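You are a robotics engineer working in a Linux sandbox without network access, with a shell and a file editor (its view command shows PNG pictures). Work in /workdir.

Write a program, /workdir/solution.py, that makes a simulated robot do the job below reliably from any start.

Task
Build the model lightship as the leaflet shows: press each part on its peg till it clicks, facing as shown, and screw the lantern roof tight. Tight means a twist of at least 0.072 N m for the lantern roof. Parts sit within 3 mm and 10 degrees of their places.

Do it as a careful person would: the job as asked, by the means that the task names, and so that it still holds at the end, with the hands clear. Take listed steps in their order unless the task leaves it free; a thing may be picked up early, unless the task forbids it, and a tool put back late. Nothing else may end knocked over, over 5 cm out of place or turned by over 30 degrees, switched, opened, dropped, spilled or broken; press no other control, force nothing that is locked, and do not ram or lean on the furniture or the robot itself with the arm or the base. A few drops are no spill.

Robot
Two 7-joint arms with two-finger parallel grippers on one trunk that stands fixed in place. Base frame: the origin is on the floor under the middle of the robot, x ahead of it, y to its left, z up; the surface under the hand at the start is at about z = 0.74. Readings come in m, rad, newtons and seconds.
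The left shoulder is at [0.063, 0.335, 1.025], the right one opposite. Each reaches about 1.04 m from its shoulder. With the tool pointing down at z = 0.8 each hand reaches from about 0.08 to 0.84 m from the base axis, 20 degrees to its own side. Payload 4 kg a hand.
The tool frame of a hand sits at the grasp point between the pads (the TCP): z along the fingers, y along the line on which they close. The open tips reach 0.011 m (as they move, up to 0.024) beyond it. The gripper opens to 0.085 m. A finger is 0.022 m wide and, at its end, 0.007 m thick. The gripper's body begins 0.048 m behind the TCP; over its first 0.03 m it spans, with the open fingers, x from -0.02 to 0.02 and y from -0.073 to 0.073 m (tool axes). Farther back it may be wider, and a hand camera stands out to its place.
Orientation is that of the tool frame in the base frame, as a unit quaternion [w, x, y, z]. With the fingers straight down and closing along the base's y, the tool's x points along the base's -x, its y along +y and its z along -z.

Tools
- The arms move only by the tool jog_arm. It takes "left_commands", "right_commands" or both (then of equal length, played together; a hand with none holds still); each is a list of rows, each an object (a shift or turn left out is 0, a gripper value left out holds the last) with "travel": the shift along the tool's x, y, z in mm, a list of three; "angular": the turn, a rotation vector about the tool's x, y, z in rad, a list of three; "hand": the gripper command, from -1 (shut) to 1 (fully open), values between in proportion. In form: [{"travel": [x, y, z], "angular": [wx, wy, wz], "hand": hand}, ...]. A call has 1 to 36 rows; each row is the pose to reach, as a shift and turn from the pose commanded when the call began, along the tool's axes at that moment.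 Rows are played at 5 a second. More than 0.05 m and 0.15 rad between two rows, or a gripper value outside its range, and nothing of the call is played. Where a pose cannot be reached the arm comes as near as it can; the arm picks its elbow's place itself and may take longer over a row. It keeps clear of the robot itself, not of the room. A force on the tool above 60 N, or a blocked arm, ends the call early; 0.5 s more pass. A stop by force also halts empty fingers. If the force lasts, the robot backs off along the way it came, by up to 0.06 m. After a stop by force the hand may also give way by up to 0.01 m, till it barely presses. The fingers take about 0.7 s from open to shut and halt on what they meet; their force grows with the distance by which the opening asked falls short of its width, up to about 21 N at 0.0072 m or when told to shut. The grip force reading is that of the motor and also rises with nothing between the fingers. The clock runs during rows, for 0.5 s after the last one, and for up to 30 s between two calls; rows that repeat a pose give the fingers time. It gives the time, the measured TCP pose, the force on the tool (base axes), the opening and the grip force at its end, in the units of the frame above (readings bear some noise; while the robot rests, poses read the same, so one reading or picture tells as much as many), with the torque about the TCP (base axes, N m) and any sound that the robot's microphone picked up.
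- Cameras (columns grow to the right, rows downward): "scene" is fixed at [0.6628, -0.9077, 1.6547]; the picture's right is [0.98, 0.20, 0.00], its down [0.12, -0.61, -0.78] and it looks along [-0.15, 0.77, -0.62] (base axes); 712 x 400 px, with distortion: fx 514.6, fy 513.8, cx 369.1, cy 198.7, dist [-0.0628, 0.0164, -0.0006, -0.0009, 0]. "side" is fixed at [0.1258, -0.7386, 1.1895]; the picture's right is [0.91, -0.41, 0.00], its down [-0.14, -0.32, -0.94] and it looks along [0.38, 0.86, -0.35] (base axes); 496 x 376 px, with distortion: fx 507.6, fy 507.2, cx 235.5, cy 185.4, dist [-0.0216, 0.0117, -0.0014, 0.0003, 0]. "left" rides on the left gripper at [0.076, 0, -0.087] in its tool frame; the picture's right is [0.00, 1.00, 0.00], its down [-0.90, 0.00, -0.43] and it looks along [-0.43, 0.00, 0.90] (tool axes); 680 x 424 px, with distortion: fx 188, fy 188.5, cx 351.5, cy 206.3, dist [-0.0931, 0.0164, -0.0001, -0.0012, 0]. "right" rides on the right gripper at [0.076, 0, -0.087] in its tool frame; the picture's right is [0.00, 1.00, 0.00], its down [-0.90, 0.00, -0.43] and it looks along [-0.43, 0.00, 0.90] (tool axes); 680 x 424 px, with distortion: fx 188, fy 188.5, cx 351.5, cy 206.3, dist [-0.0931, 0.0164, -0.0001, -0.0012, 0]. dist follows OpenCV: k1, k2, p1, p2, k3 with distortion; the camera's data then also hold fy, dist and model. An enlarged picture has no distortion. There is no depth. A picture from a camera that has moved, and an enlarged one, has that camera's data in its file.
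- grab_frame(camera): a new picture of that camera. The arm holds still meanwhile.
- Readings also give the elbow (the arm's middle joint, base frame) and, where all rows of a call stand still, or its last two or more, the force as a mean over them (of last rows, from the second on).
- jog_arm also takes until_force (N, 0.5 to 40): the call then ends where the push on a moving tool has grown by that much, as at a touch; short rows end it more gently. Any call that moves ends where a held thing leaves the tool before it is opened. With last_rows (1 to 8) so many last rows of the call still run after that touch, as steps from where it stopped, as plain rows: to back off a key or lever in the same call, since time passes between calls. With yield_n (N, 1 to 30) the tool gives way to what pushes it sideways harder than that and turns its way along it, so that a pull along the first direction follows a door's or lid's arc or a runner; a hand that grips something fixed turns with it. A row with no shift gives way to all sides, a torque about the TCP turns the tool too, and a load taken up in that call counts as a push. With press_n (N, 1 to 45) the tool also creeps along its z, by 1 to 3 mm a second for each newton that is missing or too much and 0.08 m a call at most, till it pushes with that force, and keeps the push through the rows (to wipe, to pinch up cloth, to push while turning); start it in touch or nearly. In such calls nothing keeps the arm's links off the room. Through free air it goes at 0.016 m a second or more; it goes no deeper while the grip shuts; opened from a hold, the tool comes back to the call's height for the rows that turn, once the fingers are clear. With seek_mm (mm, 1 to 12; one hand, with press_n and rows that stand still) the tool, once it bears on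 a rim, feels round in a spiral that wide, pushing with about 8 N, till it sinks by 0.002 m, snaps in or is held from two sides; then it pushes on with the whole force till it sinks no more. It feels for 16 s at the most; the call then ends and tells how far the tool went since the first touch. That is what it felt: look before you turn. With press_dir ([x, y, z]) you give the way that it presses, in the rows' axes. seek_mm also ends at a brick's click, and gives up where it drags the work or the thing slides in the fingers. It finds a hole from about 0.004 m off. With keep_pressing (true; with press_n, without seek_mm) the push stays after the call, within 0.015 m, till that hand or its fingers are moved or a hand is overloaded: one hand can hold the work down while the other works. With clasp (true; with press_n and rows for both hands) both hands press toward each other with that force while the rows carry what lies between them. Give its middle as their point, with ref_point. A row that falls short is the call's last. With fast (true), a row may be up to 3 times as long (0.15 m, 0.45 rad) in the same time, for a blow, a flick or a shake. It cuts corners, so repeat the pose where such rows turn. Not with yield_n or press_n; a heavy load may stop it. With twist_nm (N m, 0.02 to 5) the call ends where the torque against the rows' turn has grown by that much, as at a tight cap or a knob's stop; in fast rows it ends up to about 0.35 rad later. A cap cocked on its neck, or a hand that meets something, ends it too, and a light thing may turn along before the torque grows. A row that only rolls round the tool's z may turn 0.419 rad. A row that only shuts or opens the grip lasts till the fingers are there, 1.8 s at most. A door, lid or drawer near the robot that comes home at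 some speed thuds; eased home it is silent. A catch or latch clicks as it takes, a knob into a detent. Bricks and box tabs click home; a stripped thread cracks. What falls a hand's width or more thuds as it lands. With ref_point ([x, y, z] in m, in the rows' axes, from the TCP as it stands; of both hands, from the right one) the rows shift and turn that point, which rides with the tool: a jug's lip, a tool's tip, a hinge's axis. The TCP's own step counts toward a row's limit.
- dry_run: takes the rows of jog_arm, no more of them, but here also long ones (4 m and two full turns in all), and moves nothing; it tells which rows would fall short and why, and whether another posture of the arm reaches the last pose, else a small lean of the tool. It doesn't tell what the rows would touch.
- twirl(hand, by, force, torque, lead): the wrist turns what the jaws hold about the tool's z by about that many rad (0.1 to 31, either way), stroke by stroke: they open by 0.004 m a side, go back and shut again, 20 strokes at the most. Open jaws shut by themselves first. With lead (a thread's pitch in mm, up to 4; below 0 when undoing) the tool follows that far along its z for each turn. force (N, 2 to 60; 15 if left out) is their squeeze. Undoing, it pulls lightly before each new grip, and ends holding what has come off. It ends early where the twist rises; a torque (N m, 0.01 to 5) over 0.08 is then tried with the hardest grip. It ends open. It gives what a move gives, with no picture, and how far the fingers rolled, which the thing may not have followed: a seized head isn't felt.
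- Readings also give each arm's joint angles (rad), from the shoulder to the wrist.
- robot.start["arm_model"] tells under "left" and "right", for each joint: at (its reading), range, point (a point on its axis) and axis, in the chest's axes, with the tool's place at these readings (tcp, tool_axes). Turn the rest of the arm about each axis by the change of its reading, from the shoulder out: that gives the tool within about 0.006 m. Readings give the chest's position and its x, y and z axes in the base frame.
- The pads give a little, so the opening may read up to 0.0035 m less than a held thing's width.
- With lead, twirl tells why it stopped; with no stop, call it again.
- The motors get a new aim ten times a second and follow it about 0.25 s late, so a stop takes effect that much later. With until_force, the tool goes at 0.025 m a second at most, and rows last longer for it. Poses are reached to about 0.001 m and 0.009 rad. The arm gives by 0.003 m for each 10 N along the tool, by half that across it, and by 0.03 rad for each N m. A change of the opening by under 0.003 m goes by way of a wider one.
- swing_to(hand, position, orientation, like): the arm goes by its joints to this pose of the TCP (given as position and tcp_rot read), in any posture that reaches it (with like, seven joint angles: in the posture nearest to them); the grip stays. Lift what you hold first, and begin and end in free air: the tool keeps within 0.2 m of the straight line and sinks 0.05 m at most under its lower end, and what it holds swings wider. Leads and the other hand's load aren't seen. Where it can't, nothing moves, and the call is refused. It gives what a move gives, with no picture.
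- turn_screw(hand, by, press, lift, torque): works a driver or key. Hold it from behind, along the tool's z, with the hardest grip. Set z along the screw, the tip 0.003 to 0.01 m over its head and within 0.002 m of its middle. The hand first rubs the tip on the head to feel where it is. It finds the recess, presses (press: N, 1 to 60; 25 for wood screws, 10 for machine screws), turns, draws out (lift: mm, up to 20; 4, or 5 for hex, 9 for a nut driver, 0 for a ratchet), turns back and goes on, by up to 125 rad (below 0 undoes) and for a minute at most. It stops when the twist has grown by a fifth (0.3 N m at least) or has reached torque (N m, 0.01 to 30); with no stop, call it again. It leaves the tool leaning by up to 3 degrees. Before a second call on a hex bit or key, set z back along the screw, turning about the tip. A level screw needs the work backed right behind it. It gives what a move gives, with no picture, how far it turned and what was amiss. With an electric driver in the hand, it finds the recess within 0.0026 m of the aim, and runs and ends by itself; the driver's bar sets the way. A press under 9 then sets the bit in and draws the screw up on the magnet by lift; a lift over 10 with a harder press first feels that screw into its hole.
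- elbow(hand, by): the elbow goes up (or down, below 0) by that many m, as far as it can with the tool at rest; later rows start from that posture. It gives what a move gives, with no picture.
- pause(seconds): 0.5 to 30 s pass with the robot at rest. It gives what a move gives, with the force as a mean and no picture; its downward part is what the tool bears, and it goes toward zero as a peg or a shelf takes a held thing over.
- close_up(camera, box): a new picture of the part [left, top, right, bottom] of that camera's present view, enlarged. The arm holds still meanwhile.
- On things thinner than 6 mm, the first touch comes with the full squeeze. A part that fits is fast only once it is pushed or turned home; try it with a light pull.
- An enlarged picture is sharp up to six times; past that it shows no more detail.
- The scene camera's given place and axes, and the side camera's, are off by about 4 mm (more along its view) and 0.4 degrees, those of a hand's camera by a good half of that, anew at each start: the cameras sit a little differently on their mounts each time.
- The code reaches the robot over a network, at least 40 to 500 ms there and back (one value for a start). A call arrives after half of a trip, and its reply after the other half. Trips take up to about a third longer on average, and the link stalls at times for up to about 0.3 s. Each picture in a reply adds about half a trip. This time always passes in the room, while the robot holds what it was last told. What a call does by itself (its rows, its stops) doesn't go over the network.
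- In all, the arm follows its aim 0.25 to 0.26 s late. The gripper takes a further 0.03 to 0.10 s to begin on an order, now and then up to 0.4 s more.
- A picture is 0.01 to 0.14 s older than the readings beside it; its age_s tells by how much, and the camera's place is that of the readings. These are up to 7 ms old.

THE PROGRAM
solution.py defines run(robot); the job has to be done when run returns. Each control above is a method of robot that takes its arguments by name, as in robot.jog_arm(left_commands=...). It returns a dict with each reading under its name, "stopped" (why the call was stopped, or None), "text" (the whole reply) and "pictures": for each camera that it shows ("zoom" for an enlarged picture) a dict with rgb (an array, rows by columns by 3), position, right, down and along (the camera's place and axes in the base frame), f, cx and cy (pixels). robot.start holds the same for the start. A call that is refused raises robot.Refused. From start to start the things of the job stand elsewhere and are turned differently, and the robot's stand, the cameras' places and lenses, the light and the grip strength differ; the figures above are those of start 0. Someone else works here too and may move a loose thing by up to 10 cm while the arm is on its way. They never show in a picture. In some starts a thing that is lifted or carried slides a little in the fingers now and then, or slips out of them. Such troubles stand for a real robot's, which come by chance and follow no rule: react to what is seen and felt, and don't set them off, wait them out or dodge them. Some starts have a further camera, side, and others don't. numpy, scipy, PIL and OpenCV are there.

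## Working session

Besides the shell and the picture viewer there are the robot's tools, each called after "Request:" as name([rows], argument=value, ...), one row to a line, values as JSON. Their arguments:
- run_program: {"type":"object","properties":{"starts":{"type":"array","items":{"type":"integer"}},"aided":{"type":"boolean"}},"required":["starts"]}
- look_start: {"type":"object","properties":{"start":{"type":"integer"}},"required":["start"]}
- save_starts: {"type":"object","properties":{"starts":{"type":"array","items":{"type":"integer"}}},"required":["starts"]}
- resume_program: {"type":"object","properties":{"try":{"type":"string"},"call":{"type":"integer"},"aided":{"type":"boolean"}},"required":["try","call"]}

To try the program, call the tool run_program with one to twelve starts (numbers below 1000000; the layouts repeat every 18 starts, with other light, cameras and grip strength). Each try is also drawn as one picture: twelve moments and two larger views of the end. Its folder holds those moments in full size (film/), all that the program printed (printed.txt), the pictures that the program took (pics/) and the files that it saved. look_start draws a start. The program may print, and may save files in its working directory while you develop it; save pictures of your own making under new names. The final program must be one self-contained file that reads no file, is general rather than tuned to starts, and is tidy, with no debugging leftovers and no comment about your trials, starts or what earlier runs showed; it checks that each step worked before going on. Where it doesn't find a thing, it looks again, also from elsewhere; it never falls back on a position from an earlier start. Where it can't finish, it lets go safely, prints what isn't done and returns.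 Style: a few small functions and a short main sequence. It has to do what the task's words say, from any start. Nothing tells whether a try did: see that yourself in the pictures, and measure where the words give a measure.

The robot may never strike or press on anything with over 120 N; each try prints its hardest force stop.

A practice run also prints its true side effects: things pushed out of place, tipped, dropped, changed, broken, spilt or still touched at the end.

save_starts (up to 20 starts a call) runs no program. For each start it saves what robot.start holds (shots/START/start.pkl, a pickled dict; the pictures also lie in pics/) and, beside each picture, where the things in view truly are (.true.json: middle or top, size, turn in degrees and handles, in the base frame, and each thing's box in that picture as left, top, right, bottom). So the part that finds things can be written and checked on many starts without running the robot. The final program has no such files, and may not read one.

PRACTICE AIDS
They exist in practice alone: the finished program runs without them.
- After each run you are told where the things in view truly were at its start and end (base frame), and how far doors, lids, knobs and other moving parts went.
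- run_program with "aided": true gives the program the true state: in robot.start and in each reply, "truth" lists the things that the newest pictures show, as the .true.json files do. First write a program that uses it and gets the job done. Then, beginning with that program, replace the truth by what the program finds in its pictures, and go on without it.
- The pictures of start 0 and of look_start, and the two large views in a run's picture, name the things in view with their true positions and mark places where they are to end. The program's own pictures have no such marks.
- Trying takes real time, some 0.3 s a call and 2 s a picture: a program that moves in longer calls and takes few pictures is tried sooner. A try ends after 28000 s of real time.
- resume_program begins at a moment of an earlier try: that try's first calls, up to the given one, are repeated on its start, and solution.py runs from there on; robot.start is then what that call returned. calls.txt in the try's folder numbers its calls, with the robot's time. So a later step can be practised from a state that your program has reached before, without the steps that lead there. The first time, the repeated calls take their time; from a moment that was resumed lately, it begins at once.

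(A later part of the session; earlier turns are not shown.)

Request:
run_program(starts=[74,77,78,79,82])

```text
start 74: the program ran to its end; ended at 969 s after 528 calls; force stops 0; side effects: none; picture: runs/041_start74/film.png
truly, at the start (base frame, m): lightship hull middle [0.49, 0.03, 0.771], turned -90.0 degrees; railed gallery middle [0.369, -0.199, 0.746], turned -164.0 degrees; beacon lens middle [0.285, -0.26, 0.749], turned -18.0 degrees; lantern sleeve middle [0.632, -0.231, 0.753], turned 11.0 degrees; deckhouse middle [0.347, 0.13, 0.755], turned 180.0 degrees; windlass middle [0.328, 0.318, 0.75], turned 22.0 degrees; lifeboat middle [0.536, 0.282, 0.747], turned 114.0 degrees; lifeboat middle [0.346, 0.219, 0.747], turned -65.0 degrees; ventilator middle [0.313, -0.093, 0.757], turned -148.0 degrees; ventilator middle [0.349, -0.081, 0.757], turned 119.0 degrees; wheelhouse middle [0.405, 0.411, 0.751], turned 174.0 degrees; ship funnel middle [0.265, 0.199, 0.761], turned -21.0 degrees; fog horn middle [0.595, 0.338, 0.757], turned -64.0 degrees; light tower middle [0.319, -0.003, 0.793], turned -88.0 degrees; lantern roof middle [0.522, -0.293, 0.752], turned 56.0 degrees; mast middle [0.443, -0.24, 0.8], turned -90.0 degrees
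truly, at the end (base frame, m): lightship hull middle [0.49, 0.03, 0.771], turned -90.0 degrees; railed gallery middle [0.49, 0.005, 0.866], turned -150.0 degrees; beacon lens middle [0.49, 0.005, 0.877], turned 55.0 degrees; lantern sleeve middle [0.491, 0.006, 0.877], turned -35.0 degrees; deckhouse middle [0.49, 0.085, 0.805], turned -89.0 degrees; windlass middle [0.49, -0.118, 0.8], turned 90.0 degrees; lifeboat middle [0.51, 0.158, 0.798], turned 89.0 degrees; lifeboat middle [0.47, 0.158, 0.798], turned -89.0 degrees; ventilator middle [0.47, -0.042, 0.807], turned -89.0 degrees; ventilator middle [0.51, -0.042, 0.807], turned -90.0 degrees; wheelhouse middle [0.49, 0.059, 0.823], turned 90.0 degrees; ship funnel middle [0.49, 0.089, 0.833], turned -80.0 degrees; fog horn middle [0.49, 0.119, 0.83], turned -91.0 degrees; light tower middle [0.49, 0.005, 0.844], turned -74.0 degrees; lantern roof middle [0.49, 0.005, 0.902], turned 17.0 degrees; mast middle [0.49, 0.198, 0.844], turned -30.0 degrees
the windlass has clicked home
the deckhouse has clicked home
the ventilator has clicked home
the ventilator has clicked home
the lifeboat has clicked home
the lifeboat has clicked home
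the fog horn is on its seat
the fog horn has clicked home
the funnel is on its seat
the funnel has clicked home
the wheelhouse is on its seat
the wheelhouse has clicked home
the light tower has clicked home
the railed gallery is on its seat
the beacon lens is on its seat
the lantern sleeve is on its seat
the lantern roof is tight
the lantern roof is on its seat
the buoy has clicked home
the mast has clicked home
the mast has clicked home

start 77: the program ran to its end; ended at 1082 s after 611 calls; force stops 0; side effects: none; picture: runs/041_start77/film.png
truly, at the start (base frame, m): lightship hull middle [0.605, 0.036, 0.771], turned -88.0 degrees; railed gallery middle [0.487, -0.175, 0.746], turned 86.0 degrees; beacon lens middle [0.411, -0.078, 0.749], turned -163.0 degrees; lantern sleeve middle [0.592, -0.306, 0.753], turned 50.0 degrees; deckhouse middle [0.455, 0.171, 0.755], turned 159.0 degrees; windlass middle [0.469, 0.233, 0.75], turned -66.0 degrees; lifeboat middle [0.588, 0.399, 0.747], turned 56.0 degrees; lifeboat middle [0.63, 0.325, 0.747], turned 84.0 degrees; ventilator middle [0.34, 0.259, 0.757], turned -138.0 degrees; ventilator middle [0.486, 0.003, 0.757], turned -53.0 degrees; wheelhouse middle [0.42, 0.072, 0.751], turned 117.0 degrees; ship funnel middle [0.761, 0.291, 0.761], turned 54.0 degrees; fog horn middle [0.363, 0.197, 0.757], turned -136.0 degrees; light tower middle [0.336, 0.094, 0.793], turned 108.0 degrees; lantern roof middle [0.352, -0.214, 0.752], turned 9.0 degrees; mast middle [0.543, -0.24, 0.8], turned -90.0 degrees
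truly, at the end (base frame, m): lightship hull middle [0.604, 0.036, 0.771], turned -88.0 degrees; railed gallery middle [0.605, 0.011, 0.866], turned 106.0 degrees; beacon lens middle [0.605, 0.012, 0.877], turned -146.0 degrees; lantern sleeve middle [0.605, 0.011, 0.877], turned 35.0 degrees; deckhouse middle [0.602, 0.091, 0.805], turned -89.0 degrees; windlass middle [0.61, -0.112, 0.8], turned -88.0 degrees; lifeboat middle [0.579, 0.164, 0.798], turned 91.0 degrees; lifeboat middle [0.619, 0.165, 0.798], turned -88.0 degrees; ventilator middle [0.587, -0.037, 0.807], turned -87.0 degrees; ventilator middle [0.627, -0.035, 0.807], turned -87.0 degrees; wheelhouse middle [0.603, 0.065, 0.823], turned 92.0 degrees; ship funnel middle [0.602, 0.095, 0.833], turned 62.0 degrees; fog horn middle [0.601, 0.125, 0.83], turned -88.0 degrees; light tower middle [0.605, 0.011, 0.844], turned 124.0 degrees; lantern roof middle [0.605, 0.011, 0.902], turned -41.0 degrees; mast middle [0.598, 0.204, 0.844], turned -43.0 degrees
the windlass has clicked home
the deckhouse has clicked home
the ventilator has clicked home
the ventilator has clicked home
the lifeboat has clicked home
the lifeboat has clicked home
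the fog horn is on its seat
the fog horn has clicked home
the deckhouse has sprung loose
the deckhouse has clicked home
the funnel is on its seat
the funnel has clicked home
the fingers missed the wheelhouse
the wheelhouse is on its seat
the wheelhouse has clicked home
the light tower has clicked home
the railed gallery is on its seat
the beacon lens is on its seat
the lantern sleeve is on its seat
the lantern roof is tight
the lantern roof is on its seat
the buoy has clicked home
the mast has clicked home
the mast has clicked home

start 78: the program ran to its end; ended at 1132 s after 639 calls; force stops 0; side effects: none; picture: runs/041_start78/film.png
truly, at the start (base frame, m): lightship hull middle [0.681, 0.028, 0.771], turned -87.0 degrees; railed gallery middle [0.548, -0.04, 0.746], turned 175.0 degrees; beacon lens middle [0.587, -0.258, 0.749], turned 109.0 degrees; lantern sleeve middle [0.428, -0.075, 0.753], turned -102.0 degrees; deckhouse middle [0.523, 0.055, 0.755], turned -97.0 degrees; windlass middle [0.905, 0.32, 0.75], turned 8.0 degrees; lifeboat middle [0.555, 0.246, 0.747], turned -103.0 degrees; lifeboat middle [0.493, 0.408, 0.747], turned 76.0 degrees; ventilator middle [0.437, 0.003, 0.757], turned -46.0 degrees; ventilator middle [0.727, 0.284, 0.757], turned -60.0 degrees; wheelhouse middle [0.706, 0.394, 0.751], turned 10.0 degrees; ship funnel middle [0.535, 0.157, 0.761], turned -138.0 degrees; fog horn middle [0.654, 0.333, 0.757], turned -9.0 degrees; light tower middle [0.446, 0.248, 0.793], turned -143.0 degrees; lantern roof middle [0.512, -0.172, 0.752], turned -80.0 degrees; mast middle [0.643, -0.24, 0.8], turned -90.0 degrees
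truly, at the end (base frame, m): lightship hull middle [0.681, 0.028, 0.771], turned -87.0 degrees; railed gallery middle [0.682, 0.003, 0.866], turned 176.0 degrees; beacon lens middle [0.682, 0.003, 0.877], turned 108.0 degrees; lantern sleeve middle [0.682, 0.002, 0.877], turned -89.0 degrees; deckhouse middle [0.678, 0.083, 0.805], turned -86.0 degrees; windlass middle [0.688, -0.12, 0.8], turned 92.0 degrees; lifeboat middle [0.695, 0.156, 0.798], turned 93.0 degrees; lifeboat middle [0.655, 0.155, 0.798], turned 93.0 degrees; ventilator middle [0.704, -0.044, 0.807], turned -87.0 degrees; ventilator middle [0.664, -0.045, 0.807], turned -87.0 degrees; wheelhouse middle [0.68, 0.057, 0.823], turned -87.0 degrees; ship funnel middle [0.678, 0.087, 0.833], turned 150.0 degrees; fog horn middle [0.676, 0.116, 0.83], turned -87.0 degrees; light tower middle [0.682, 0.003, 0.844], turned -110.0 degrees; lantern roof middle [0.682, 0.003, 0.902], turned -70.0 degrees; mast middle [0.673, 0.195, 0.844], turned -57.0 degrees
the windlass has slid in the fingers
the windlass has clicked home
the deckhouse has clicked home
the ventilator has clicked home
the ventilator has clicked home
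the lifeboat has clicked home
the lifeboat has clicked home
the fog horn is on its seat
the fog horn has clicked home
the funnel is on its seat
the funnel has clicked home
the wheelhouse is on its seat
the wheelhouse has clicked home
the light tower has clicked home
the railed gallery is on its seat
the beacon lens is on its seat
the lantern sleeve has slid in the fingers
the lantern sleeve is on its seat
the lantern roof is tight
the lantern roof is on its seat
the buoy has clicked home
the mast has clicked home
the mast has clicked home

start 79: the program ran to its end; ended at 1218 s after 571 calls; force stops 0; side effects: none; picture: runs/041_start79/film.png
truly, at the start (base frame, m): lightship hull middle [0.579, 0.039, 0.771], turned -91.0 degrees; railed gallery middle [0.767, -0.266, 0.746], turned 155.0 degrees; beacon lens middle [0.451, -0.007, 0.749], turned 131.0 degrees; lantern sleeve middle [0.347, 0.027, 0.753], turned 11.0 degrees; deckhouse middle [0.445, 0.393, 0.755], turned 102.0 degrees; windlass middle [0.631, 0.376, 0.75], turned 145.0 degrees; lifeboat middle [0.386, 0.223, 0.747], turned -166.0 degrees; lifeboat middle [0.348, 0.387, 0.747], turned 116.0 degrees; ventilator middle [0.421, -0.059, 0.757], turned -18.0 degrees; ventilator middle [0.449, 0.183, 0.757], turned -153.0 degrees; wheelhouse middle [0.647, 0.428, 0.751], turned 151.0 degrees; ship funnel middle [0.539, 0.312, 0.761], turned 26.0 degrees; fog horn middle [0.392, 0.161, 0.757], turned 164.0 degrees; light tower middle [0.4, -0.304, 0.793], turned -114.0 degrees; lantern roof middle [0.381, -0.131, 0.752], turned 68.0 degrees; mast middle [0.543, -0.24, 0.8], turned -90.0 degrees
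truly, at the end (base frame, m): lightship hull middle [0.579, 0.039, 0.771], turned -91.0 degrees; railed gallery middle [0.578, 0.014, 0.866], turned -176.0 degrees; beacon lens middle [0.578, 0.014, 0.877], turned 145.0 degrees; lantern sleeve middle [0.578, 0.014, 0.877], turned 39.0 degrees; deckhouse middle [0.579, 0.094, 0.805], turned -91.0 degrees; windlass middle [0.576, -0.109, 0.8], turned 89.0 degrees; lifeboat middle [0.6, 0.167, 0.798], turned 88.0 degrees; lifeboat middle [0.56, 0.167, 0.798], turned 89.0 degrees; ventilator middle [0.598, -0.033, 0.807], turned -90.0 degrees; ventilator middle [0.558, -0.033, 0.807], turned -92.0 degrees; wheelhouse middle [0.579, 0.068, 0.823], turned -91.0 degrees; ship funnel middle [0.579, 0.098, 0.833], turned -49.0 degrees; fog horn middle [0.58, 0.128, 0.83], turned -91.0 degrees; light tower middle [0.578, 0.014, 0.844], turned -88.0 degrees; lantern roof middle [0.578, 0.014, 0.902], turned 59.0 degrees; mast middle [0.577, -0.073, 0.844], turned -75.0 degrees
the windlass has clicked home
the deckhouse has clicked home
the ventilator has clicked home
the ventilator has slid in the fingers
the ventilator has clicked home
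the lifeboat has clicked home
the lifeboat has clicked home
the fog horn is on its seat
the fog horn has clicked home
the funnel is on its seat
the funnel has clicked home
the wheelhouse is on its seat
the wheelhouse has clicked home
the light tower has clicked home
the railed gallery is on its seat
the beacon lens is on its seat
the lantern sleeve is on its seat
the lantern roof is tight
the lantern roof is on its seat
the buoy has clicked home
the mast has clicked home
the mast has clicked home

start 82: the program ran to its end; ended at 938 s after 526 calls; force stops 0; side effects: none; picture: runs/041_start82/film.png
truly, at the start (base frame, m): lightship hull middle [0.471, 0.099, 0.771], turned -90.0 degrees; railed gallery middle [0.343, -0.103, 0.746], turned -27.0 degrees; beacon lens middle [0.353, -0.174, 0.749], turned 73.0 degrees; lantern sleeve middle [0.34, 0.205, 0.753], turned -22.0 degrees; deckhouse middle [0.558, 0.381, 0.755], turned 6.0 degrees; windlass middle [0.412, 0.449, 0.75], turned -88.0 degrees; lifeboat middle [0.254, -0.005, 0.747], turned 119.0 degrees; lifeboat middle [0.326, 0.35, 0.747], turned -69.0 degrees; ventilator middle [0.276, 0.06, 0.757], turned -95.0 degrees; ventilator middle [0.241, 0.41, 0.757], turned -57.0 degrees; wheelhouse middle [0.261, 0.28, 0.751], turned -125.0 degrees; ship funnel middle [0.584, 0.213, 0.761], turned -99.0 degrees; fog horn middle [0.467, 0.348, 0.757], turned 135.0 degrees; light tower middle [0.352, 0.106, 0.793], turned -115.0 degrees; lantern roof middle [0.3, -0.177, 0.752], turned -104.0 degrees; mast middle [0.443, -0.19, 0.8], turned -90.0 degrees
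truly, at the end (base frame, m): lightship hull middle [0.472, 0.098, 0.771], turned -90.0 degrees; railed gallery middle [0.472, 0.073, 0.866], turned 3.0 degrees; beacon lens middle [0.472, 0.073, 0.877], turned 88.0 degrees; lantern sleeve middle [0.472, 0.073, 0.877], turned -24.0 degrees; deckhouse middle [0.471, 0.153, 0.805], turned -91.0 degrees; windlass middle [0.472, -0.05, 0.8], turned -90.0 degrees; lifeboat middle [0.491, 0.226, 0.798], turned 91.0 degrees; lifeboat middle [0.451, 0.226, 0.798], turned -90.0 degrees; ventilator middle [0.492, 0.026, 0.807], turned -89.0 degrees; ventilator middle [0.452, 0.026, 0.807], turned -87.0 degrees; wheelhouse middle [0.471, 0.127, 0.823], turned 90.0 degrees; ship funnel middle [0.471, 0.157, 0.833], turned -130.0 degrees; fog horn middle [0.472, 0.187, 0.83], turned -90.0 degrees; light tower middle [0.472, 0.073, 0.844], turned -101.0 degrees; lantern roof middle [0.472, 0.073, 0.902], turned -99.0 degrees; mast middle [0.472, -0.014, 0.844], turned -59.0 degrees
the windlass has clicked home
the deckhouse has clicked home
the ventilator has clicked home
the ventilator has clicked home
the lifeboat has clicked home
the lifeboat has clicked home
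the fog horn is on its seat
the fog horn has clicked home
the funnel is on its seat
the funnel has clicked home
the wheelhouse is on its seat
the wheelhouse has clicked home
the light tower has clicked home
the railed gallery is on its seat
the beacon lens is on its seat
the lantern sleeve is on its seat
the lantern roof is tight
the lantern roof is on its seat
the buoy has clicked home
the mast has clicked home
the mast has clicked home
```

```bash
cd /workdir && ls runs/041_start74 runs/041_start74/film && python -c "
from PIL import Image
im=Image.open('runs/041_start74/film.png'); print(im.size)"; md5sum solution.py; cp solution.py tmp/solution_v8.py
```

```text
runs/041_start74:
calls.txt
film
film.png
pics
printed.txt
solution.py

runs/041_start74/film:
00_0s.png
01_27s.png
02_90s.png
03_117s.png
04_168s.png
05_215s.png
06_298s.png
07_368s.png
08_506s.png
09_633s.png
10_896s.png
11_969s.png
(1280, 1000)
2e83154680c797384e30cf714795a949  solution.py
```

View /workdir/runs/041_start77/film.png

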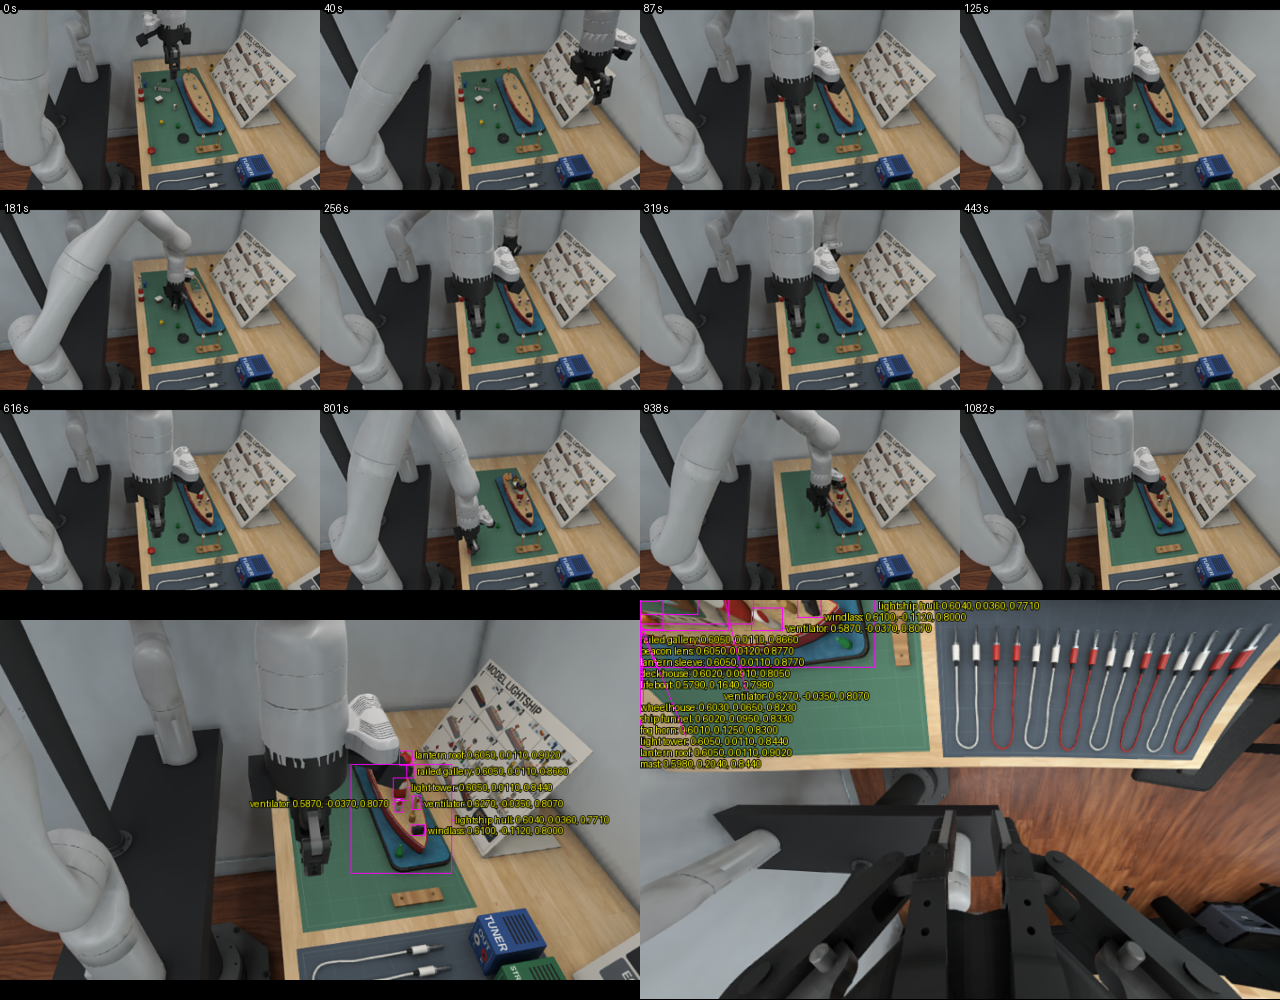

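Request:
run_program(starts=[83,84,85,89,93])

```text
start 83: the program ran to its end; ended at 1184 s after 603 calls; force stops 0; side effects: none; picture: runs/042_start83/film.png
truly, at the start (base frame, m): lightship hull middle [0.499, 0.02, 0.771], turned -92.0 degrees; railed gallery middle [0.343, 0.203, 0.746], turned 93.0 degrees; beacon lens middle [0.258, -0.258, 0.749], turned -127.0 degrees; lantern sleeve middle [0.379, -0.321, 0.753], turned -105.0 degrees; deckhouse middle [0.322, 0.36, 0.755], turned 140.0 degrees; windlass middle [0.487, 0.351, 0.75], turned -123.0 degrees; lifeboat middle [0.288, -0.129, 0.747], turned 78.0 degrees; lifeboat middle [0.266, -0.028, 0.747], turned -126.0 degrees; ventilator middle [0.331, -0.197, 0.757], turned 160.0 degrees; ventilator middle [0.554, 0.282, 0.757], turned -13.0 degrees; wheelhouse middle [0.327, 0.003, 0.751], turned -35.0 degrees; ship funnel middle [0.391, 0.036, 0.761], turned 162.0 degrees; fog horn middle [0.556, 0.352, 0.757], turned -62.0 degrees; light tower middle [0.337, -0.087, 0.793], turned -110.0 degrees; lantern roof middle [0.288, -0.205, 0.752], turned -75.0 degrees; mast middle [0.443, -0.24, 0.8], turned -90.0 degrees
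truly, at the end (base frame, m): lightship hull middle [0.499, 0.02, 0.771], turned -92.0 degrees; railed gallery middle [0.498, -0.005, 0.866], turned 89.0 degrees; beacon lens middle [0.498, -0.004, 0.877], turned -101.0 degrees; lantern sleeve middle [0.498, -0.005, 0.877], turned -64.0 degrees; deckhouse middle [0.501, 0.075, 0.805], turned -92.0 degrees; windlass middle [0.493, -0.127, 0.8], turned -93.0 degrees; lifeboat middle [0.484, 0.149, 0.798], turned 87.0 degrees; lifeboat middle [0.524, 0.148, 0.798], turned -93.0 degrees; ventilator middle [0.476, -0.051, 0.807], turned -89.0 degrees; ventilator middle [0.516, -0.053, 0.807], turned -92.0 degrees; wheelhouse middle [0.5, 0.049, 0.823], turned -92.0 degrees; ship funnel middle [0.501, 0.079, 0.833], turned 121.0 degrees; fog horn middle [0.502, 0.109, 0.83], turned -92.0 degrees; light tower middle [0.498, -0.005, 0.844], turned -113.0 degrees; lantern roof middle [0.498, -0.005, 0.902], turned -72.0 degrees; mast middle [0.505, 0.188, 0.844], turned -32.0 degrees
the windlass has clicked home
the deckhouse has clicked home
the ventilator has clicked home
the ventilator has clicked home
the lifeboat has clicked home
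the lifeboat has clicked home
the fog horn is on its seat
the fog horn has clicked home
the funnel is on its seat
the funnel has clicked home
the wheelhouse is on its seat
the wheelhouse has clicked home
the light tower has clicked home
the railed gallery is on its seat
the fingers missed the beacon lens
the beacon lens is on its seat
the lantern sleeve is on its seat
the lantern roof is tight
the lantern roof is on its seat
the buoy has clicked home
the mast has clicked home
the mast has clicked home

start 84: the program ran to its end; ended at 1045 s after 512 calls; force stops 0; side effects: none; picture: runs/042_start84/film.png
truly, at the start (base frame, m): lightship hull middle [0.487, 0.073, 0.771], turned -89.0 degrees; railed gallery middle [0.308, -0.176, 0.746], turned 55.0 degrees; beacon lens middle [0.345, -0.034, 0.749], turned 133.0 degrees; lantern sleeve middle [0.375, 0.029, 0.753], turned -115.0 degrees; deckhouse middle [0.489, 0.447, 0.755], turned -83.0 degrees; windlass middle [0.285, 0.415, 0.75], turned -15.0 degrees; lifeboat middle [0.249, 0.254, 0.747], turned -138.0 degrees; lifeboat middle [0.31, 0.09, 0.747], turned 120.0 degrees; ventilator middle [0.377, 0.414, 0.757], turned 66.0 degrees; ventilator middle [0.234, 0.348, 0.757], turned -147.0 degrees; wheelhouse middle [0.324, 0.246, 0.751], turned -161.0 degrees; ship funnel middle [0.324, 0.339, 0.761], turned -53.0 degrees; fog horn middle [0.334, 0.293, 0.757], turned -8.0 degrees; light tower middle [0.379, 0.109, 0.793], turned 107.0 degrees; lantern roof middle [0.294, -0.009, 0.752], turned 115.0 degrees; mast middle [0.443, -0.19, 0.8], turned -90.0 degrees
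truly, at the end (base frame, m): lightship hull middle [0.487, 0.073, 0.771], turned -89.0 degrees; railed gallery middle [0.487, 0.048, 0.866], turned 70.0 degrees; beacon lens middle [0.487, 0.048, 0.877], turned 162.0 degrees; lantern sleeve middle [0.487, 0.048, 0.877], turned -100.0 degrees; deckhouse middle [0.486, 0.128, 0.805], turned -89.0 degrees; windlass middle [0.488, -0.075, 0.8], turned 91.0 degrees; lifeboat middle [0.505, 0.201, 0.798], turned 89.0 degrees; lifeboat middle [0.465, 0.2, 0.798], turned -90.0 degrees; ventilator middle [0.507, 0.001, 0.807], turned -90.0 degrees; ventilator middle [0.467, 0.0, 0.807], turned -87.0 degrees; wheelhouse middle [0.486, 0.102, 0.823], turned 91.0 degrees; ship funnel middle [0.486, 0.132, 0.833], turned -145.0 degrees; fog horn middle [0.486, 0.161, 0.83], turned -90.0 degrees; light tower middle [0.487, 0.048, 0.844], turned 107.0 degrees; lantern roof middle [0.487, 0.048, 0.902], turned 137.0 degrees; mast middle [0.488, -0.039, 0.844], turned -74.0 degrees
the windlass has clicked home
the deckhouse has clicked home
the ventilator has clicked home
the ventilator has clicked home
the lifeboat has clicked home
the lifeboat has clicked home
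the fog horn is on its seat
the fog horn has clicked home
the funnel is on its seat
the funnel has clicked home
the wheelhouse is on its seat
the wheelhouse has clicked home
the light tower has clicked home
the railed gallery is on its seat
the beacon lens is on its seat
the lantern sleeve is on its seat
the lantern roof is tight
the lantern roof is on its seat
the buoy has clicked home
the mast has clicked home
the mast has clicked home

start 85: the program ran to its end; ended at 1037 s after 561 calls; force stops 0; side effects: none; picture: runs/042_start85/film.png
truly, at the start (base frame, m): lightship hull middle [0.587, 0.098, 0.771], turned -92.0 degrees; railed gallery middle [0.374, -0.031, 0.746], turned -161.0 degrees; beacon lens middle [0.375, 0.219, 0.749], turned -116.0 degrees; lantern sleeve middle [0.364, -0.196, 0.753], turned 10.0 degrees; deckhouse middle [0.453, 0.191, 0.755], turned -101.0 degrees; windlass middle [0.691, 0.243, 0.75], turned 41.0 degrees; lifeboat middle [0.432, 0.335, 0.747], turned -45.0 degrees; lifeboat middle [0.607, 0.446, 0.747], turned -167.0 degrees; ventilator middle [0.36, 0.175, 0.757], turned -7.0 degrees; ventilator middle [0.632, 0.381, 0.757], turned -151.0 degrees; wheelhouse middle [0.54, 0.358, 0.751], turned -36.0 degrees; ship funnel middle [0.407, 0.273, 0.761], turned 26.0 degrees; fog horn middle [0.513, 0.473, 0.757], turned 63.0 degrees; light tower middle [0.442, -0.091, 0.793], turned 174.0 degrees; lantern roof middle [0.445, 0.099, 0.752], turned -56.0 degrees; mast middle [0.543, -0.19, 0.8], turned -90.0 degrees
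truly, at the end (base frame, m): lightship hull middle [0.587, 0.098, 0.771], turned -92.0 degrees; railed gallery middle [0.586, 0.072, 0.866], turned -139.0 degrees; beacon lens middle [0.586, 0.072, 0.877], turned -113.0 degrees; lantern sleeve middle [0.586, 0.072, 0.877], turned 21.0 degrees; deckhouse middle [0.589, 0.153, 0.805], turned -93.0 degrees; windlass middle [0.581, -0.05, 0.8], turned 88.0 degrees; lifeboat middle [0.571, 0.226, 0.798], turned -93.0 degrees; lifeboat middle [0.611, 0.225, 0.798], turned 88.0 degrees; ventilator middle [0.564, 0.026, 0.807], turned -93.0 degrees; ventilator middle [0.604, 0.025, 0.807], turned -93.0 degrees; wheelhouse middle [0.587, 0.127, 0.823], turned -92.0 degrees; ship funnel middle [0.589, 0.157, 0.833], turned -52.0 degrees; fog horn middle [0.591, 0.186, 0.83], turned -93.0 degrees; light tower middle [0.586, 0.073, 0.844], turned -174.0 degrees; lantern roof middle [0.586, 0.073, 0.902], turned -68.0 degrees; mast middle [0.593, 0.266, 0.844], turned -47.0 degrees
the windlass has clicked home
the deckhouse has clicked home
the ventilator has clicked home
the ventilator has clicked home
the lifeboat has clicked home
the fingers missed the lifeboat
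the lifeboat has clicked home
the fog horn is on its seat
the fog horn has clicked home
the funnel is on its seat
the funnel has clicked home
the wheelhouse is on its seat
the wheelhouse has clicked home
the light tower has clicked home
the railed gallery is on its seat
the beacon lens is on its seat
the lantern sleeve is on its seat
the lantern roof is tight
the lantern roof is on its seat
the buoy has clicked home
the mast has clicked home
the mast has clicked home

start 89: the program ran to its end; ended at 1245 s after 588 calls; force stops 0; side effects: none; picture: runs/042_start89/film.png
truly, at the start (base frame, m): lightship hull middle [0.54, 0.08, 0.771], turned -90.0 degrees; railed gallery middle [0.7, -0.188, 0.746], turned -149.0 degrees; beacon lens middle [0.291, -0.019, 0.749], turned -178.0 degrees; lantern sleeve middle [0.388, -0.15, 0.753], turned -18.0 degrees; deckhouse middle [0.4, 0.151, 0.755], turned 14.0 degrees; windlass middle [0.43, 0.351, 0.75], turned 97.0 degrees; lifeboat middle [0.53, 0.327, 0.747], turned -180.0 degrees; lifeboat middle [0.58, 0.416, 0.747], turned 120.0 degrees; ventilator middle [0.431, -0.245, 0.757], turned -85.0 degrees; ventilator middle [0.374, 0.071, 0.757], turned 79.0 degrees; wheelhouse middle [0.378, 0.284, 0.751], turned -102.0 degrees; ship funnel middle [0.299, 0.365, 0.761], turned -131.0 degrees; fog horn middle [0.313, 0.218, 0.757], turned -83.0 degrees; light tower middle [0.369, -0.003, 0.793], turned 82.0 degrees; lantern roof middle [0.364, -0.092, 0.752], turned 86.0 degrees; mast middle [0.493, -0.19, 0.8], turned -90.0 degrees
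truly, at the end (base frame, m): lightship hull middle [0.54, 0.08, 0.771], turned -90.0 degrees; railed gallery middle [0.54, 0.055, 0.866], turned -120.0 degrees; beacon lens middle [0.54, 0.055, 0.877], turned -149.0 degrees; lantern sleeve middle [0.54, 0.056, 0.877], turned -4.0 degrees; deckhouse middle [0.54, 0.135, 0.805], turned -91.0 degrees; windlass middle [0.54, -0.068, 0.8], turned 90.0 degrees; lifeboat middle [0.56, 0.208, 0.798], turned 89.0 degrees; lifeboat middle [0.52, 0.208, 0.798], turned 89.0 degrees; ventilator middle [0.56, 0.008, 0.807], turned -88.0 degrees; ventilator middle [0.52, 0.008, 0.807], turned -90.0 degrees; wheelhouse middle [0.54, 0.109, 0.823], turned 89.0 degrees; ship funnel middle [0.54, 0.139, 0.833], turned 140.0 degrees; fog horn middle [0.541, 0.169, 0.83], turned -90.0 degrees; light tower middle [0.54, 0.055, 0.844], turned 96.0 degrees; lantern roof middle [0.54, 0.055, 0.902], turned 75.0 degrees; mast middle [0.54, 0.248, 0.844], turned -60.0 degrees
the windlass has clicked home
the deckhouse has clicked home
the ventilator has clicked home
the ventilator has clicked home
the lifeboat has clicked home
the fingers missed the lifeboat
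the lifeboat has clicked home
the fog horn is on its seat
the fog horn has clicked home
the funnel is on its seat
the funnel has clicked home
the wheelhouse is on its seat
the wheelhouse has clicked home
the light tower has clicked home
the railed gallery is on its seat
the beacon lens is on its seat
the lantern sleeve is on its seat
the lantern roof is tight
the lantern roof is on its seat
the buoy has clicked home
the mast has clicked home
the mast has clicked home

start 93: the program ran to its end; ended at 1170 s after 614 calls; force stops 0; side effects: none; picture: runs/042_start93/film.png
truly, at the start (base frame, m): lightship hull middle [0.685, 0.033, 0.771], turned -91.0 degrees; railed gallery middle [0.47, -0.008, 0.746], turned 67.0 degrees; beacon lens middle [0.584, -0.122, 0.749], turned -41.0 degrees; lantern sleeve middle [0.432, -0.092, 0.753], turned 161.0 degrees; deckhouse middle [0.55, 0.119, 0.755], turned -86.0 degrees; windlass middle [0.653, 0.273, 0.75], turned 4.0 degrees; lifeboat middle [0.471, 0.411, 0.747], turned -33.0 degrees; lifeboat middle [0.633, 0.327, 0.747], turned 43.0 degrees; ventilator middle [0.456, 0.355, 0.757], turned -64.0 degrees; ventilator middle [0.577, -0.06, 0.757], turned 45.0 degrees; wheelhouse middle [0.579, 0.014, 0.751], turned 12.0 degrees; ship funnel middle [0.561, 0.237, 0.761], turned 75.0 degrees; fog horn middle [0.697, 0.363, 0.757], turned -78.0 degrees; light tower middle [0.552, 0.323, 0.793], turned 100.0 degrees; lantern roof middle [0.49, -0.212, 0.752], turned 137.0 degrees; mast middle [0.643, -0.24, 0.8], turned -90.0 degrees
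truly, at the end (base frame, m): lightship hull middle [0.685, 0.033, 0.771], turned -91.0 degrees; railed gallery middle [0.684, 0.008, 0.866], turned 80.0 degrees; beacon lens middle [0.684, 0.008, 0.877], turned -11.0 degrees; lantern sleeve middle [0.684, 0.008, 0.877], turned 176.0 degrees; deckhouse middle [0.685, 0.088, 0.805], turned -92.0 degrees; windlass middle [0.683, -0.115, 0.8], turned 89.0 degrees; lifeboat middle [0.706, 0.161, 0.798], turned 91.0 degrees; lifeboat middle [0.666, 0.161, 0.798], turned -90.0 degrees; ventilator middle [0.664, -0.039, 0.807], turned -91.0 degrees; ventilator middle [0.704, -0.04, 0.807], turned -91.0 degrees; wheelhouse middle [0.685, 0.062, 0.823], turned -91.0 degrees; ship funnel middle [0.685, 0.092, 0.833], turned 1.0 degrees; fog horn middle [0.686, 0.122, 0.83], turned -91.0 degrees; light tower middle [0.684, 0.008, 0.844], turned 69.0 degrees; lantern roof middle [0.684, 0.008, 0.902], turned -169.0 degrees; mast middle [0.687, 0.201, 0.844], turned -61.0 degrees
the windlass has clicked home
the deckhouse has clicked home
the ventilator has clicked home
the ventilator has clicked home
the fingers missed the lifeboat
the lifeboat has clicked home
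the lifeboat has clicked home
the fog horn is on its seat
the fog horn has clicked home
the funnel is on its seat
the funnel has clicked home
the wheelhouse is on its seat
the wheelhouse has clicked home
the light tower has clicked home
the railed gallery is on its seat
the beacon lens is on its seat
the lantern sleeve is on its seat
the lantern roof is tight
the lantern roof is on its seat
the buoy has clicked home
the mast has clicked home
the mast has clicked home
```

```bash
cd /workdir && md5sum solution.py runs/04[12]_start*/solution.py | cut -c1-32 | uniq -c; head -12 runs/042_start93/calls.txt | cut -c1-200; ls runs/042_start93/pics | tail -4; grep -c . runs/042_start93/printed.txt; grep -n -i "twirl" runs/04[12]_start*/calls.txt | cut -c1-260
cat > tmp/chk.py <<'E'
import numpy as np
# hull(x,y,yaw), then part: (x,y,z,yaw) as reported at the end
R={
74:[(.49,.03,-90),dict(gal=(.49,.005,.866),lens=(.49,.005,.877),slv=(.491,.006,.877),dh=(.49,.085,.805,-89),wl=(.49,-.118,.8,90),lb=[(.51,.158,.798,89),(.47,.158,.798,-89)],v=[(.47,-.042,.807,-89),(.51,-.042,.807,-90)],wh=(.49,.059,.823,90),fn=(.49,.089,.833),horn=(.49,.119,.83,-91),tw=(.49,.005,.844),roof=(.49,.005,.902),m=(.49,.198,.844))],
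77:[(.604,.036,-88),dict(gal=(.605,.011,.866),lens=(.605,.012,.877),slv=(.605,.011,.877),dh=(.602,.091,.805,-89),wl=(.61,-.112,.8,-88),lb=[(.579,.164,.798,91),(.619,.165,.798,-88)],v=[(.587,-.037,.807,-87),(.627,-.035,.807,-87)],wh=(.603,.065,.823,92),fn=(.602,.095,.833),horn=(.601,.125,.83,-88),tw=(.605,.011,.844),roof=(.605,.011,.902),m=(.598,.204,.844))],
78:[(.681,.028,-87),dict(gal=(.682,.003,.866),lens=(.682,.003,.877),slv=(.682,.002,.877),dh=(.678,.083,.805,-86),wl=(.688,-.12,.8,92),lb=[(.695,.156,.798,93),(.655,.155,.798,93)],v=[(.704,-.044,.807,-87),(.664,-.045,.807,-87)],wh=(.68,.057,.823,-87),fn=(.678,.087,.833),horn=(.676,.116,.83,-87),tw=(.682,.003,.844),roof=(.682,.003,.902),m=(.673,.195,.844))],
79:[(.579,.039,-91),dict(gal=(.578,.014,.866),lens=(.578,.014,.877),slv=(.578,.014,.877),dh=(.579,.094,.805,-91),wl=(.576,-.109,.8,89),lb=[(.6,.167,.798,88),(.56,.167,.798,89)],v=[(.598,-.033,.807,-90),(.558,-.033,.807,-92)],wh=(.579,.068,.823,-91),fn=(.579,.098,.833),horn=(.58,.128,.83,-91),tw=(.578,.014,.844),roof=(.578,.014,.902),m=(.577,-.073,.844))],
82:[(.472,.098,-90),dict(gal=(.472,.073,.866),lens=(.472,.073,.877),slv=(.472,.073,.877),dh=(.471,.153,.805,-91),wl=(.472,-.05,.8,-90),lb=[(.491,.226,.798,91),(.451,.226,.798,-90)],v=[(.492,.026,.807,-89),(.452,.026,.807,-87)],wh=(.471,.127,.823,90),fn=(.471,.157,.833),horn=(.472,.187,.83,-90),tw=(.472,.073,.844),roof=(.472,.073,.902),m=(.472,-.014,.844))],
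83:[(.499,.02,-92),dict(gal=(.498,-.005,.866),lens=(.498,-.004,.877),slv=(.498,-.005,.877),dh=(.501,.075,.805,-92),wl=(.493,-.127,.8,-93),lb=[(.484,.149,.798,87),(.524,.148,.798,-93)],v=[(.476,-.051,.807,-89),(.516,-.053,.807,-92)],wh=(.5,.049,.823,-92),fn=(.501,.079,.833),horn=(.502,.109,.83,-92),tw=(.498,-.005,.844),roof=(.498,-.005,.902),m=(.505,.188,.844))],
84:[(.487,.073,-89),dict(gal=(.487,.048,.866),lens=(.487,.048,.877),slv=(.487,.048,.877),dh=(.486,.128,.805,-89),wl=(.488,-.075,.8,91),lb=[(.505,.201,.798,89),(.465,.2,.798,-90)],v=[(.507,.001,.807,-90),(.467,0,.807,-87)],wh=(.486,.102,.823,91),fn=(.486,.132,.833),horn=(.486,.161,.83,-90),tw=(.487,.048,.844),roof=(.487,.048,.902),m=(.488,-.039,.844))],
85:[(.587,.098,-92),dict(gal=(.586,.072,.866),lens=(.586,.072,.877),slv=(.586,.072,.877),dh=(.589,.153,.805,-93),wl=(.581,-.05,.8,88),lb=[(.571,.226,.798,-93),(.611,.225,.798,88)],v=[(.564,.026,.807,-93),(.604,.025,.807,-93)],wh=(.587,.127,.823,-92),fn=(.589,.157,.833),horn=(.591,.186,.83,-93),tw=(.586,.073,.844),roof=(.586,.073,.902),m=(.593,.266,.844))],
89:[(.54,.08,-90),dict(gal=(.54,.055,.866),lens=(.54,.055,.877),slv=(.54,.056,.877),dh=(.54,.135,.805,-91),wl=(.54,-.068,.8,90),lb=[(.56,.208,.798,89),(.52,.208,.798,89)],v=[(.56,.008,.807,-88),(.52,.008,.807,-90)],wh=(.54,.109,.823,89),fn=(.54,.139,.833),horn=(.541,.169,.83,-90),tw=(.54,.055,.844),roof=(.54,.055,.902),m=(.54,.248,.844))],
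93:[(.685,.033,-91),dict(gal=(.684,.008,.866),lens=(.684,.008,.877),slv=(.684,.008,.877),dh=(.685,.088,.805,-92),wl=(.683,-.115,.8,89),lb=[(.706,.161,.798,91),(.666,.161,.798,-90)],v=[(.664,-.039,.807,-91),(.704,-.04,.807,-91)],wh=(.685,.062,.823,-91),fn=(.685,.092,.833),horn=(.686,.122,.83,-91),tw=(.684,.008,.844),roof=(.684,.008,.902),m=(.687,.201,.844))]}
# pegs in the hull model's frame (mm); the reported hull middle lies 1 mm aft of that frame's origin
P=dict(gal=[(24.5,0)],lens=[(24.5,0)],slv=[(24.5,0)],tw=[(24.5,0)],roof=[(24.5,0)],dh=[(-56,0)],wl=[(146.8,0)],lb=[(-128.6,19.9),(-128.6,-19.9)],v=[(71.8,20.2),(71.8,-20.2)],wh=[(-30,0)],fn=[(-60,0)],horn=[(-86-2.75,0)],m=[(-168.7,0),(111.2,0)])
for s,((x,y,a),ps) in R.items():
    c,n=np.cos(np.radians(a)),np.sin(np.radians(a)); worst=(0,'');wa=0
    for k,v in ps.items():
        for p in v if isinstance(v,list) else [v]:
            d=np.array(p[:2])-[x,y]; q=1000*np.array([c*d[0]+n*d[1],-n*d[0]+c*d[1]])
            worst=max(worst,(round(float(min(np.linalg.norm(q-t) for t in np.array(P[k]))),1),k))
            if len(p)>3: per=180 if k in('wl','lb','wh') else 360; wa=max(wa,abs((p[3]-a+per/2)%per-per/2))
    print(s,worst,wa)
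E
python tmp/chk.py
```

```text
     11 2e83154680c797384e30cf714795a949
1 7.4 s swing_to
2 16.5 s swing_to
3 17.8 s jog_arm
4 17.9 s close_up
5 19.7 s jog_arm
6 20.0 s close_up
7 21.7 s jog_arm
8 21.9 s close_up
9 22.1 s close_up
10 23.6 s jog_arm
11 23.8 s close_up
12 24.0 s close_up
654_zoom.json
654_zoom.png
662_zoom.json
662_zoom.png
22
runs/041_start74/calls.txt:418:418 766.3 s twirl
runs/041_start74/calls.txt:419:419 792.6 s twirl
runs/041_start77/calls.txt:510:510 889.5 s twirl
runs/041_start77/calls.txt:511:511 926.8 s twirl
runs/041_start78/calls.txt:546:546 950.2 s twirl
runs/041_start78/calls.txt:547:547 985.3 s twirl
runs/041_start79/calls.txt:486:486 1022.3 s twirl
runs/041_start79/calls.txt:487:487 1057.8 s twirl
runs/041_start82/calls.txt:437:437 762.7 s twirl
runs/041_start82/calls.txt:438:438 797.0 s twirl
runs/042_start83/calls.txt:494:494 957.1 s twirl
runs/042_start83/calls.txt:495:495 983.6 s twirl
runs/042_start84/calls.txt:424:424 856.5 s twirl
runs/042_start84/calls.txt:425:425 882.9 s twirl
runs/042_start85/calls.txt:473:473 851.9 s twirl
runs/042_start85/calls.txt:474:474 886.4 s twirl
runs/042_start89/calls.txt:502:502 1042.0 s twirl
runs/042_start89/calls.txt:503:503 1077.4 s twirl
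runs/042_start93/calls.txt:520:520 970.8 s twirl
runs/042_start93/calls.txt:521:521 1006.0 s twirl
74 (1.2, 'wl') 1.0
77 (1.6, 'wl') 1.0
78 (1.7, 'm') 1.0
79 (1.6, 'lb') 1.0
82 (1.4, 'wh') 3.0
83 (1.0, 'wh') 3.0
84 (2.0, 'wl') 2.0
85 (1.6, 'wl') 1.0
89 (1.2, 'wl') 2.0
93 (1.6, 'lb') 2.0
```

```bash
cd /workdir && export OMP_NUM_THREADS=1 && cat > tmp/x17.py <<'E'
import glob,os,cv2,numpy as np
ims=[]
for r in sorted(glob.glob('runs/04[12]_start*')):
    fs=sorted(glob.glob(r+'/pics/*_zoom.png'),key=lambda f:int(os.path.basename(f).split('_')[0]))
    row=[cv2.resize(cv2.imread(fs[k]),(272,170),interpolation=cv2.INTER_AREA) for k in (-9,-5,-1)]
    im=np.hstack(row); cv2.putText(im,r[-2:],(4,20),0,.7,(0,255,255),2); ims.append(im)
cv2.imwrite('v/end.png',np.vstack([np.hstack(ims[i:i+2]) for i in range(0,10,2)]))
# the misses: the last picture before each later survey, and the pick-up pictures after it
import json
out=[]
for r in ['041_start77','042_start83','042_start85','042_start89','042_start93']:
    fs=sorted(glob.glob(f'runs/{r}/pics/*_zoom.png'),key=lambda f:int(os.path.basename(f).split('_')[0]))
    J=[json.load(open(f[:-3]+'json')) for f in fs]
    high=[j['position'][2]>1.12 for j in J]
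    k=next(i for i in range(22,len(fs)-8) if all(high[i:i+8]))
    e=k+16
    def at(j):
        p,a=np.array(j['position']),np.array(j['along']); d=a+np.array(j['right'])*(340-j['cx'])/j['f']+np.array(j['down'])*(212-j['cy'])/j['f']
        return (p+d*(.75-p[2])/d[2])[:2].round(3)
    print(r,os.path.basename(fs[k-1]),at(J[k-1]),'->',[at(J[i]).tolist() for i in (e,e+1)])
    out.append(np.vstack([cv2.resize(cv2.imread(fs[i]),(320,200),interpolation=cv2.INTER_AREA) for i in (k-1,e)]))
cv2.imwrite('v/miss.png',np.hstack(out))
E
python tmp/x17.py
```

```text
041_start77 313_zoom.png [0.417 0.072] -> [[0.406, 0.008], [0.406, 0.007]]
042_start83 410_zoom.png [ 0.256 -0.26 ] -> [[0.323, -0.289], [0.325, -0.289]]
042_start85 212_zoom.png [0.431 0.334] -> [[0.488, 0.275], [0.489, 0.273]]
042_start89 217_zoom.png [0.578 0.414] -> [[0.486, 0.449], [0.487, 0.447]]
042_start93 193_zoom.png [0.634 0.324] -> [[0.471, 0.408], [0.472, 0.408]]
```

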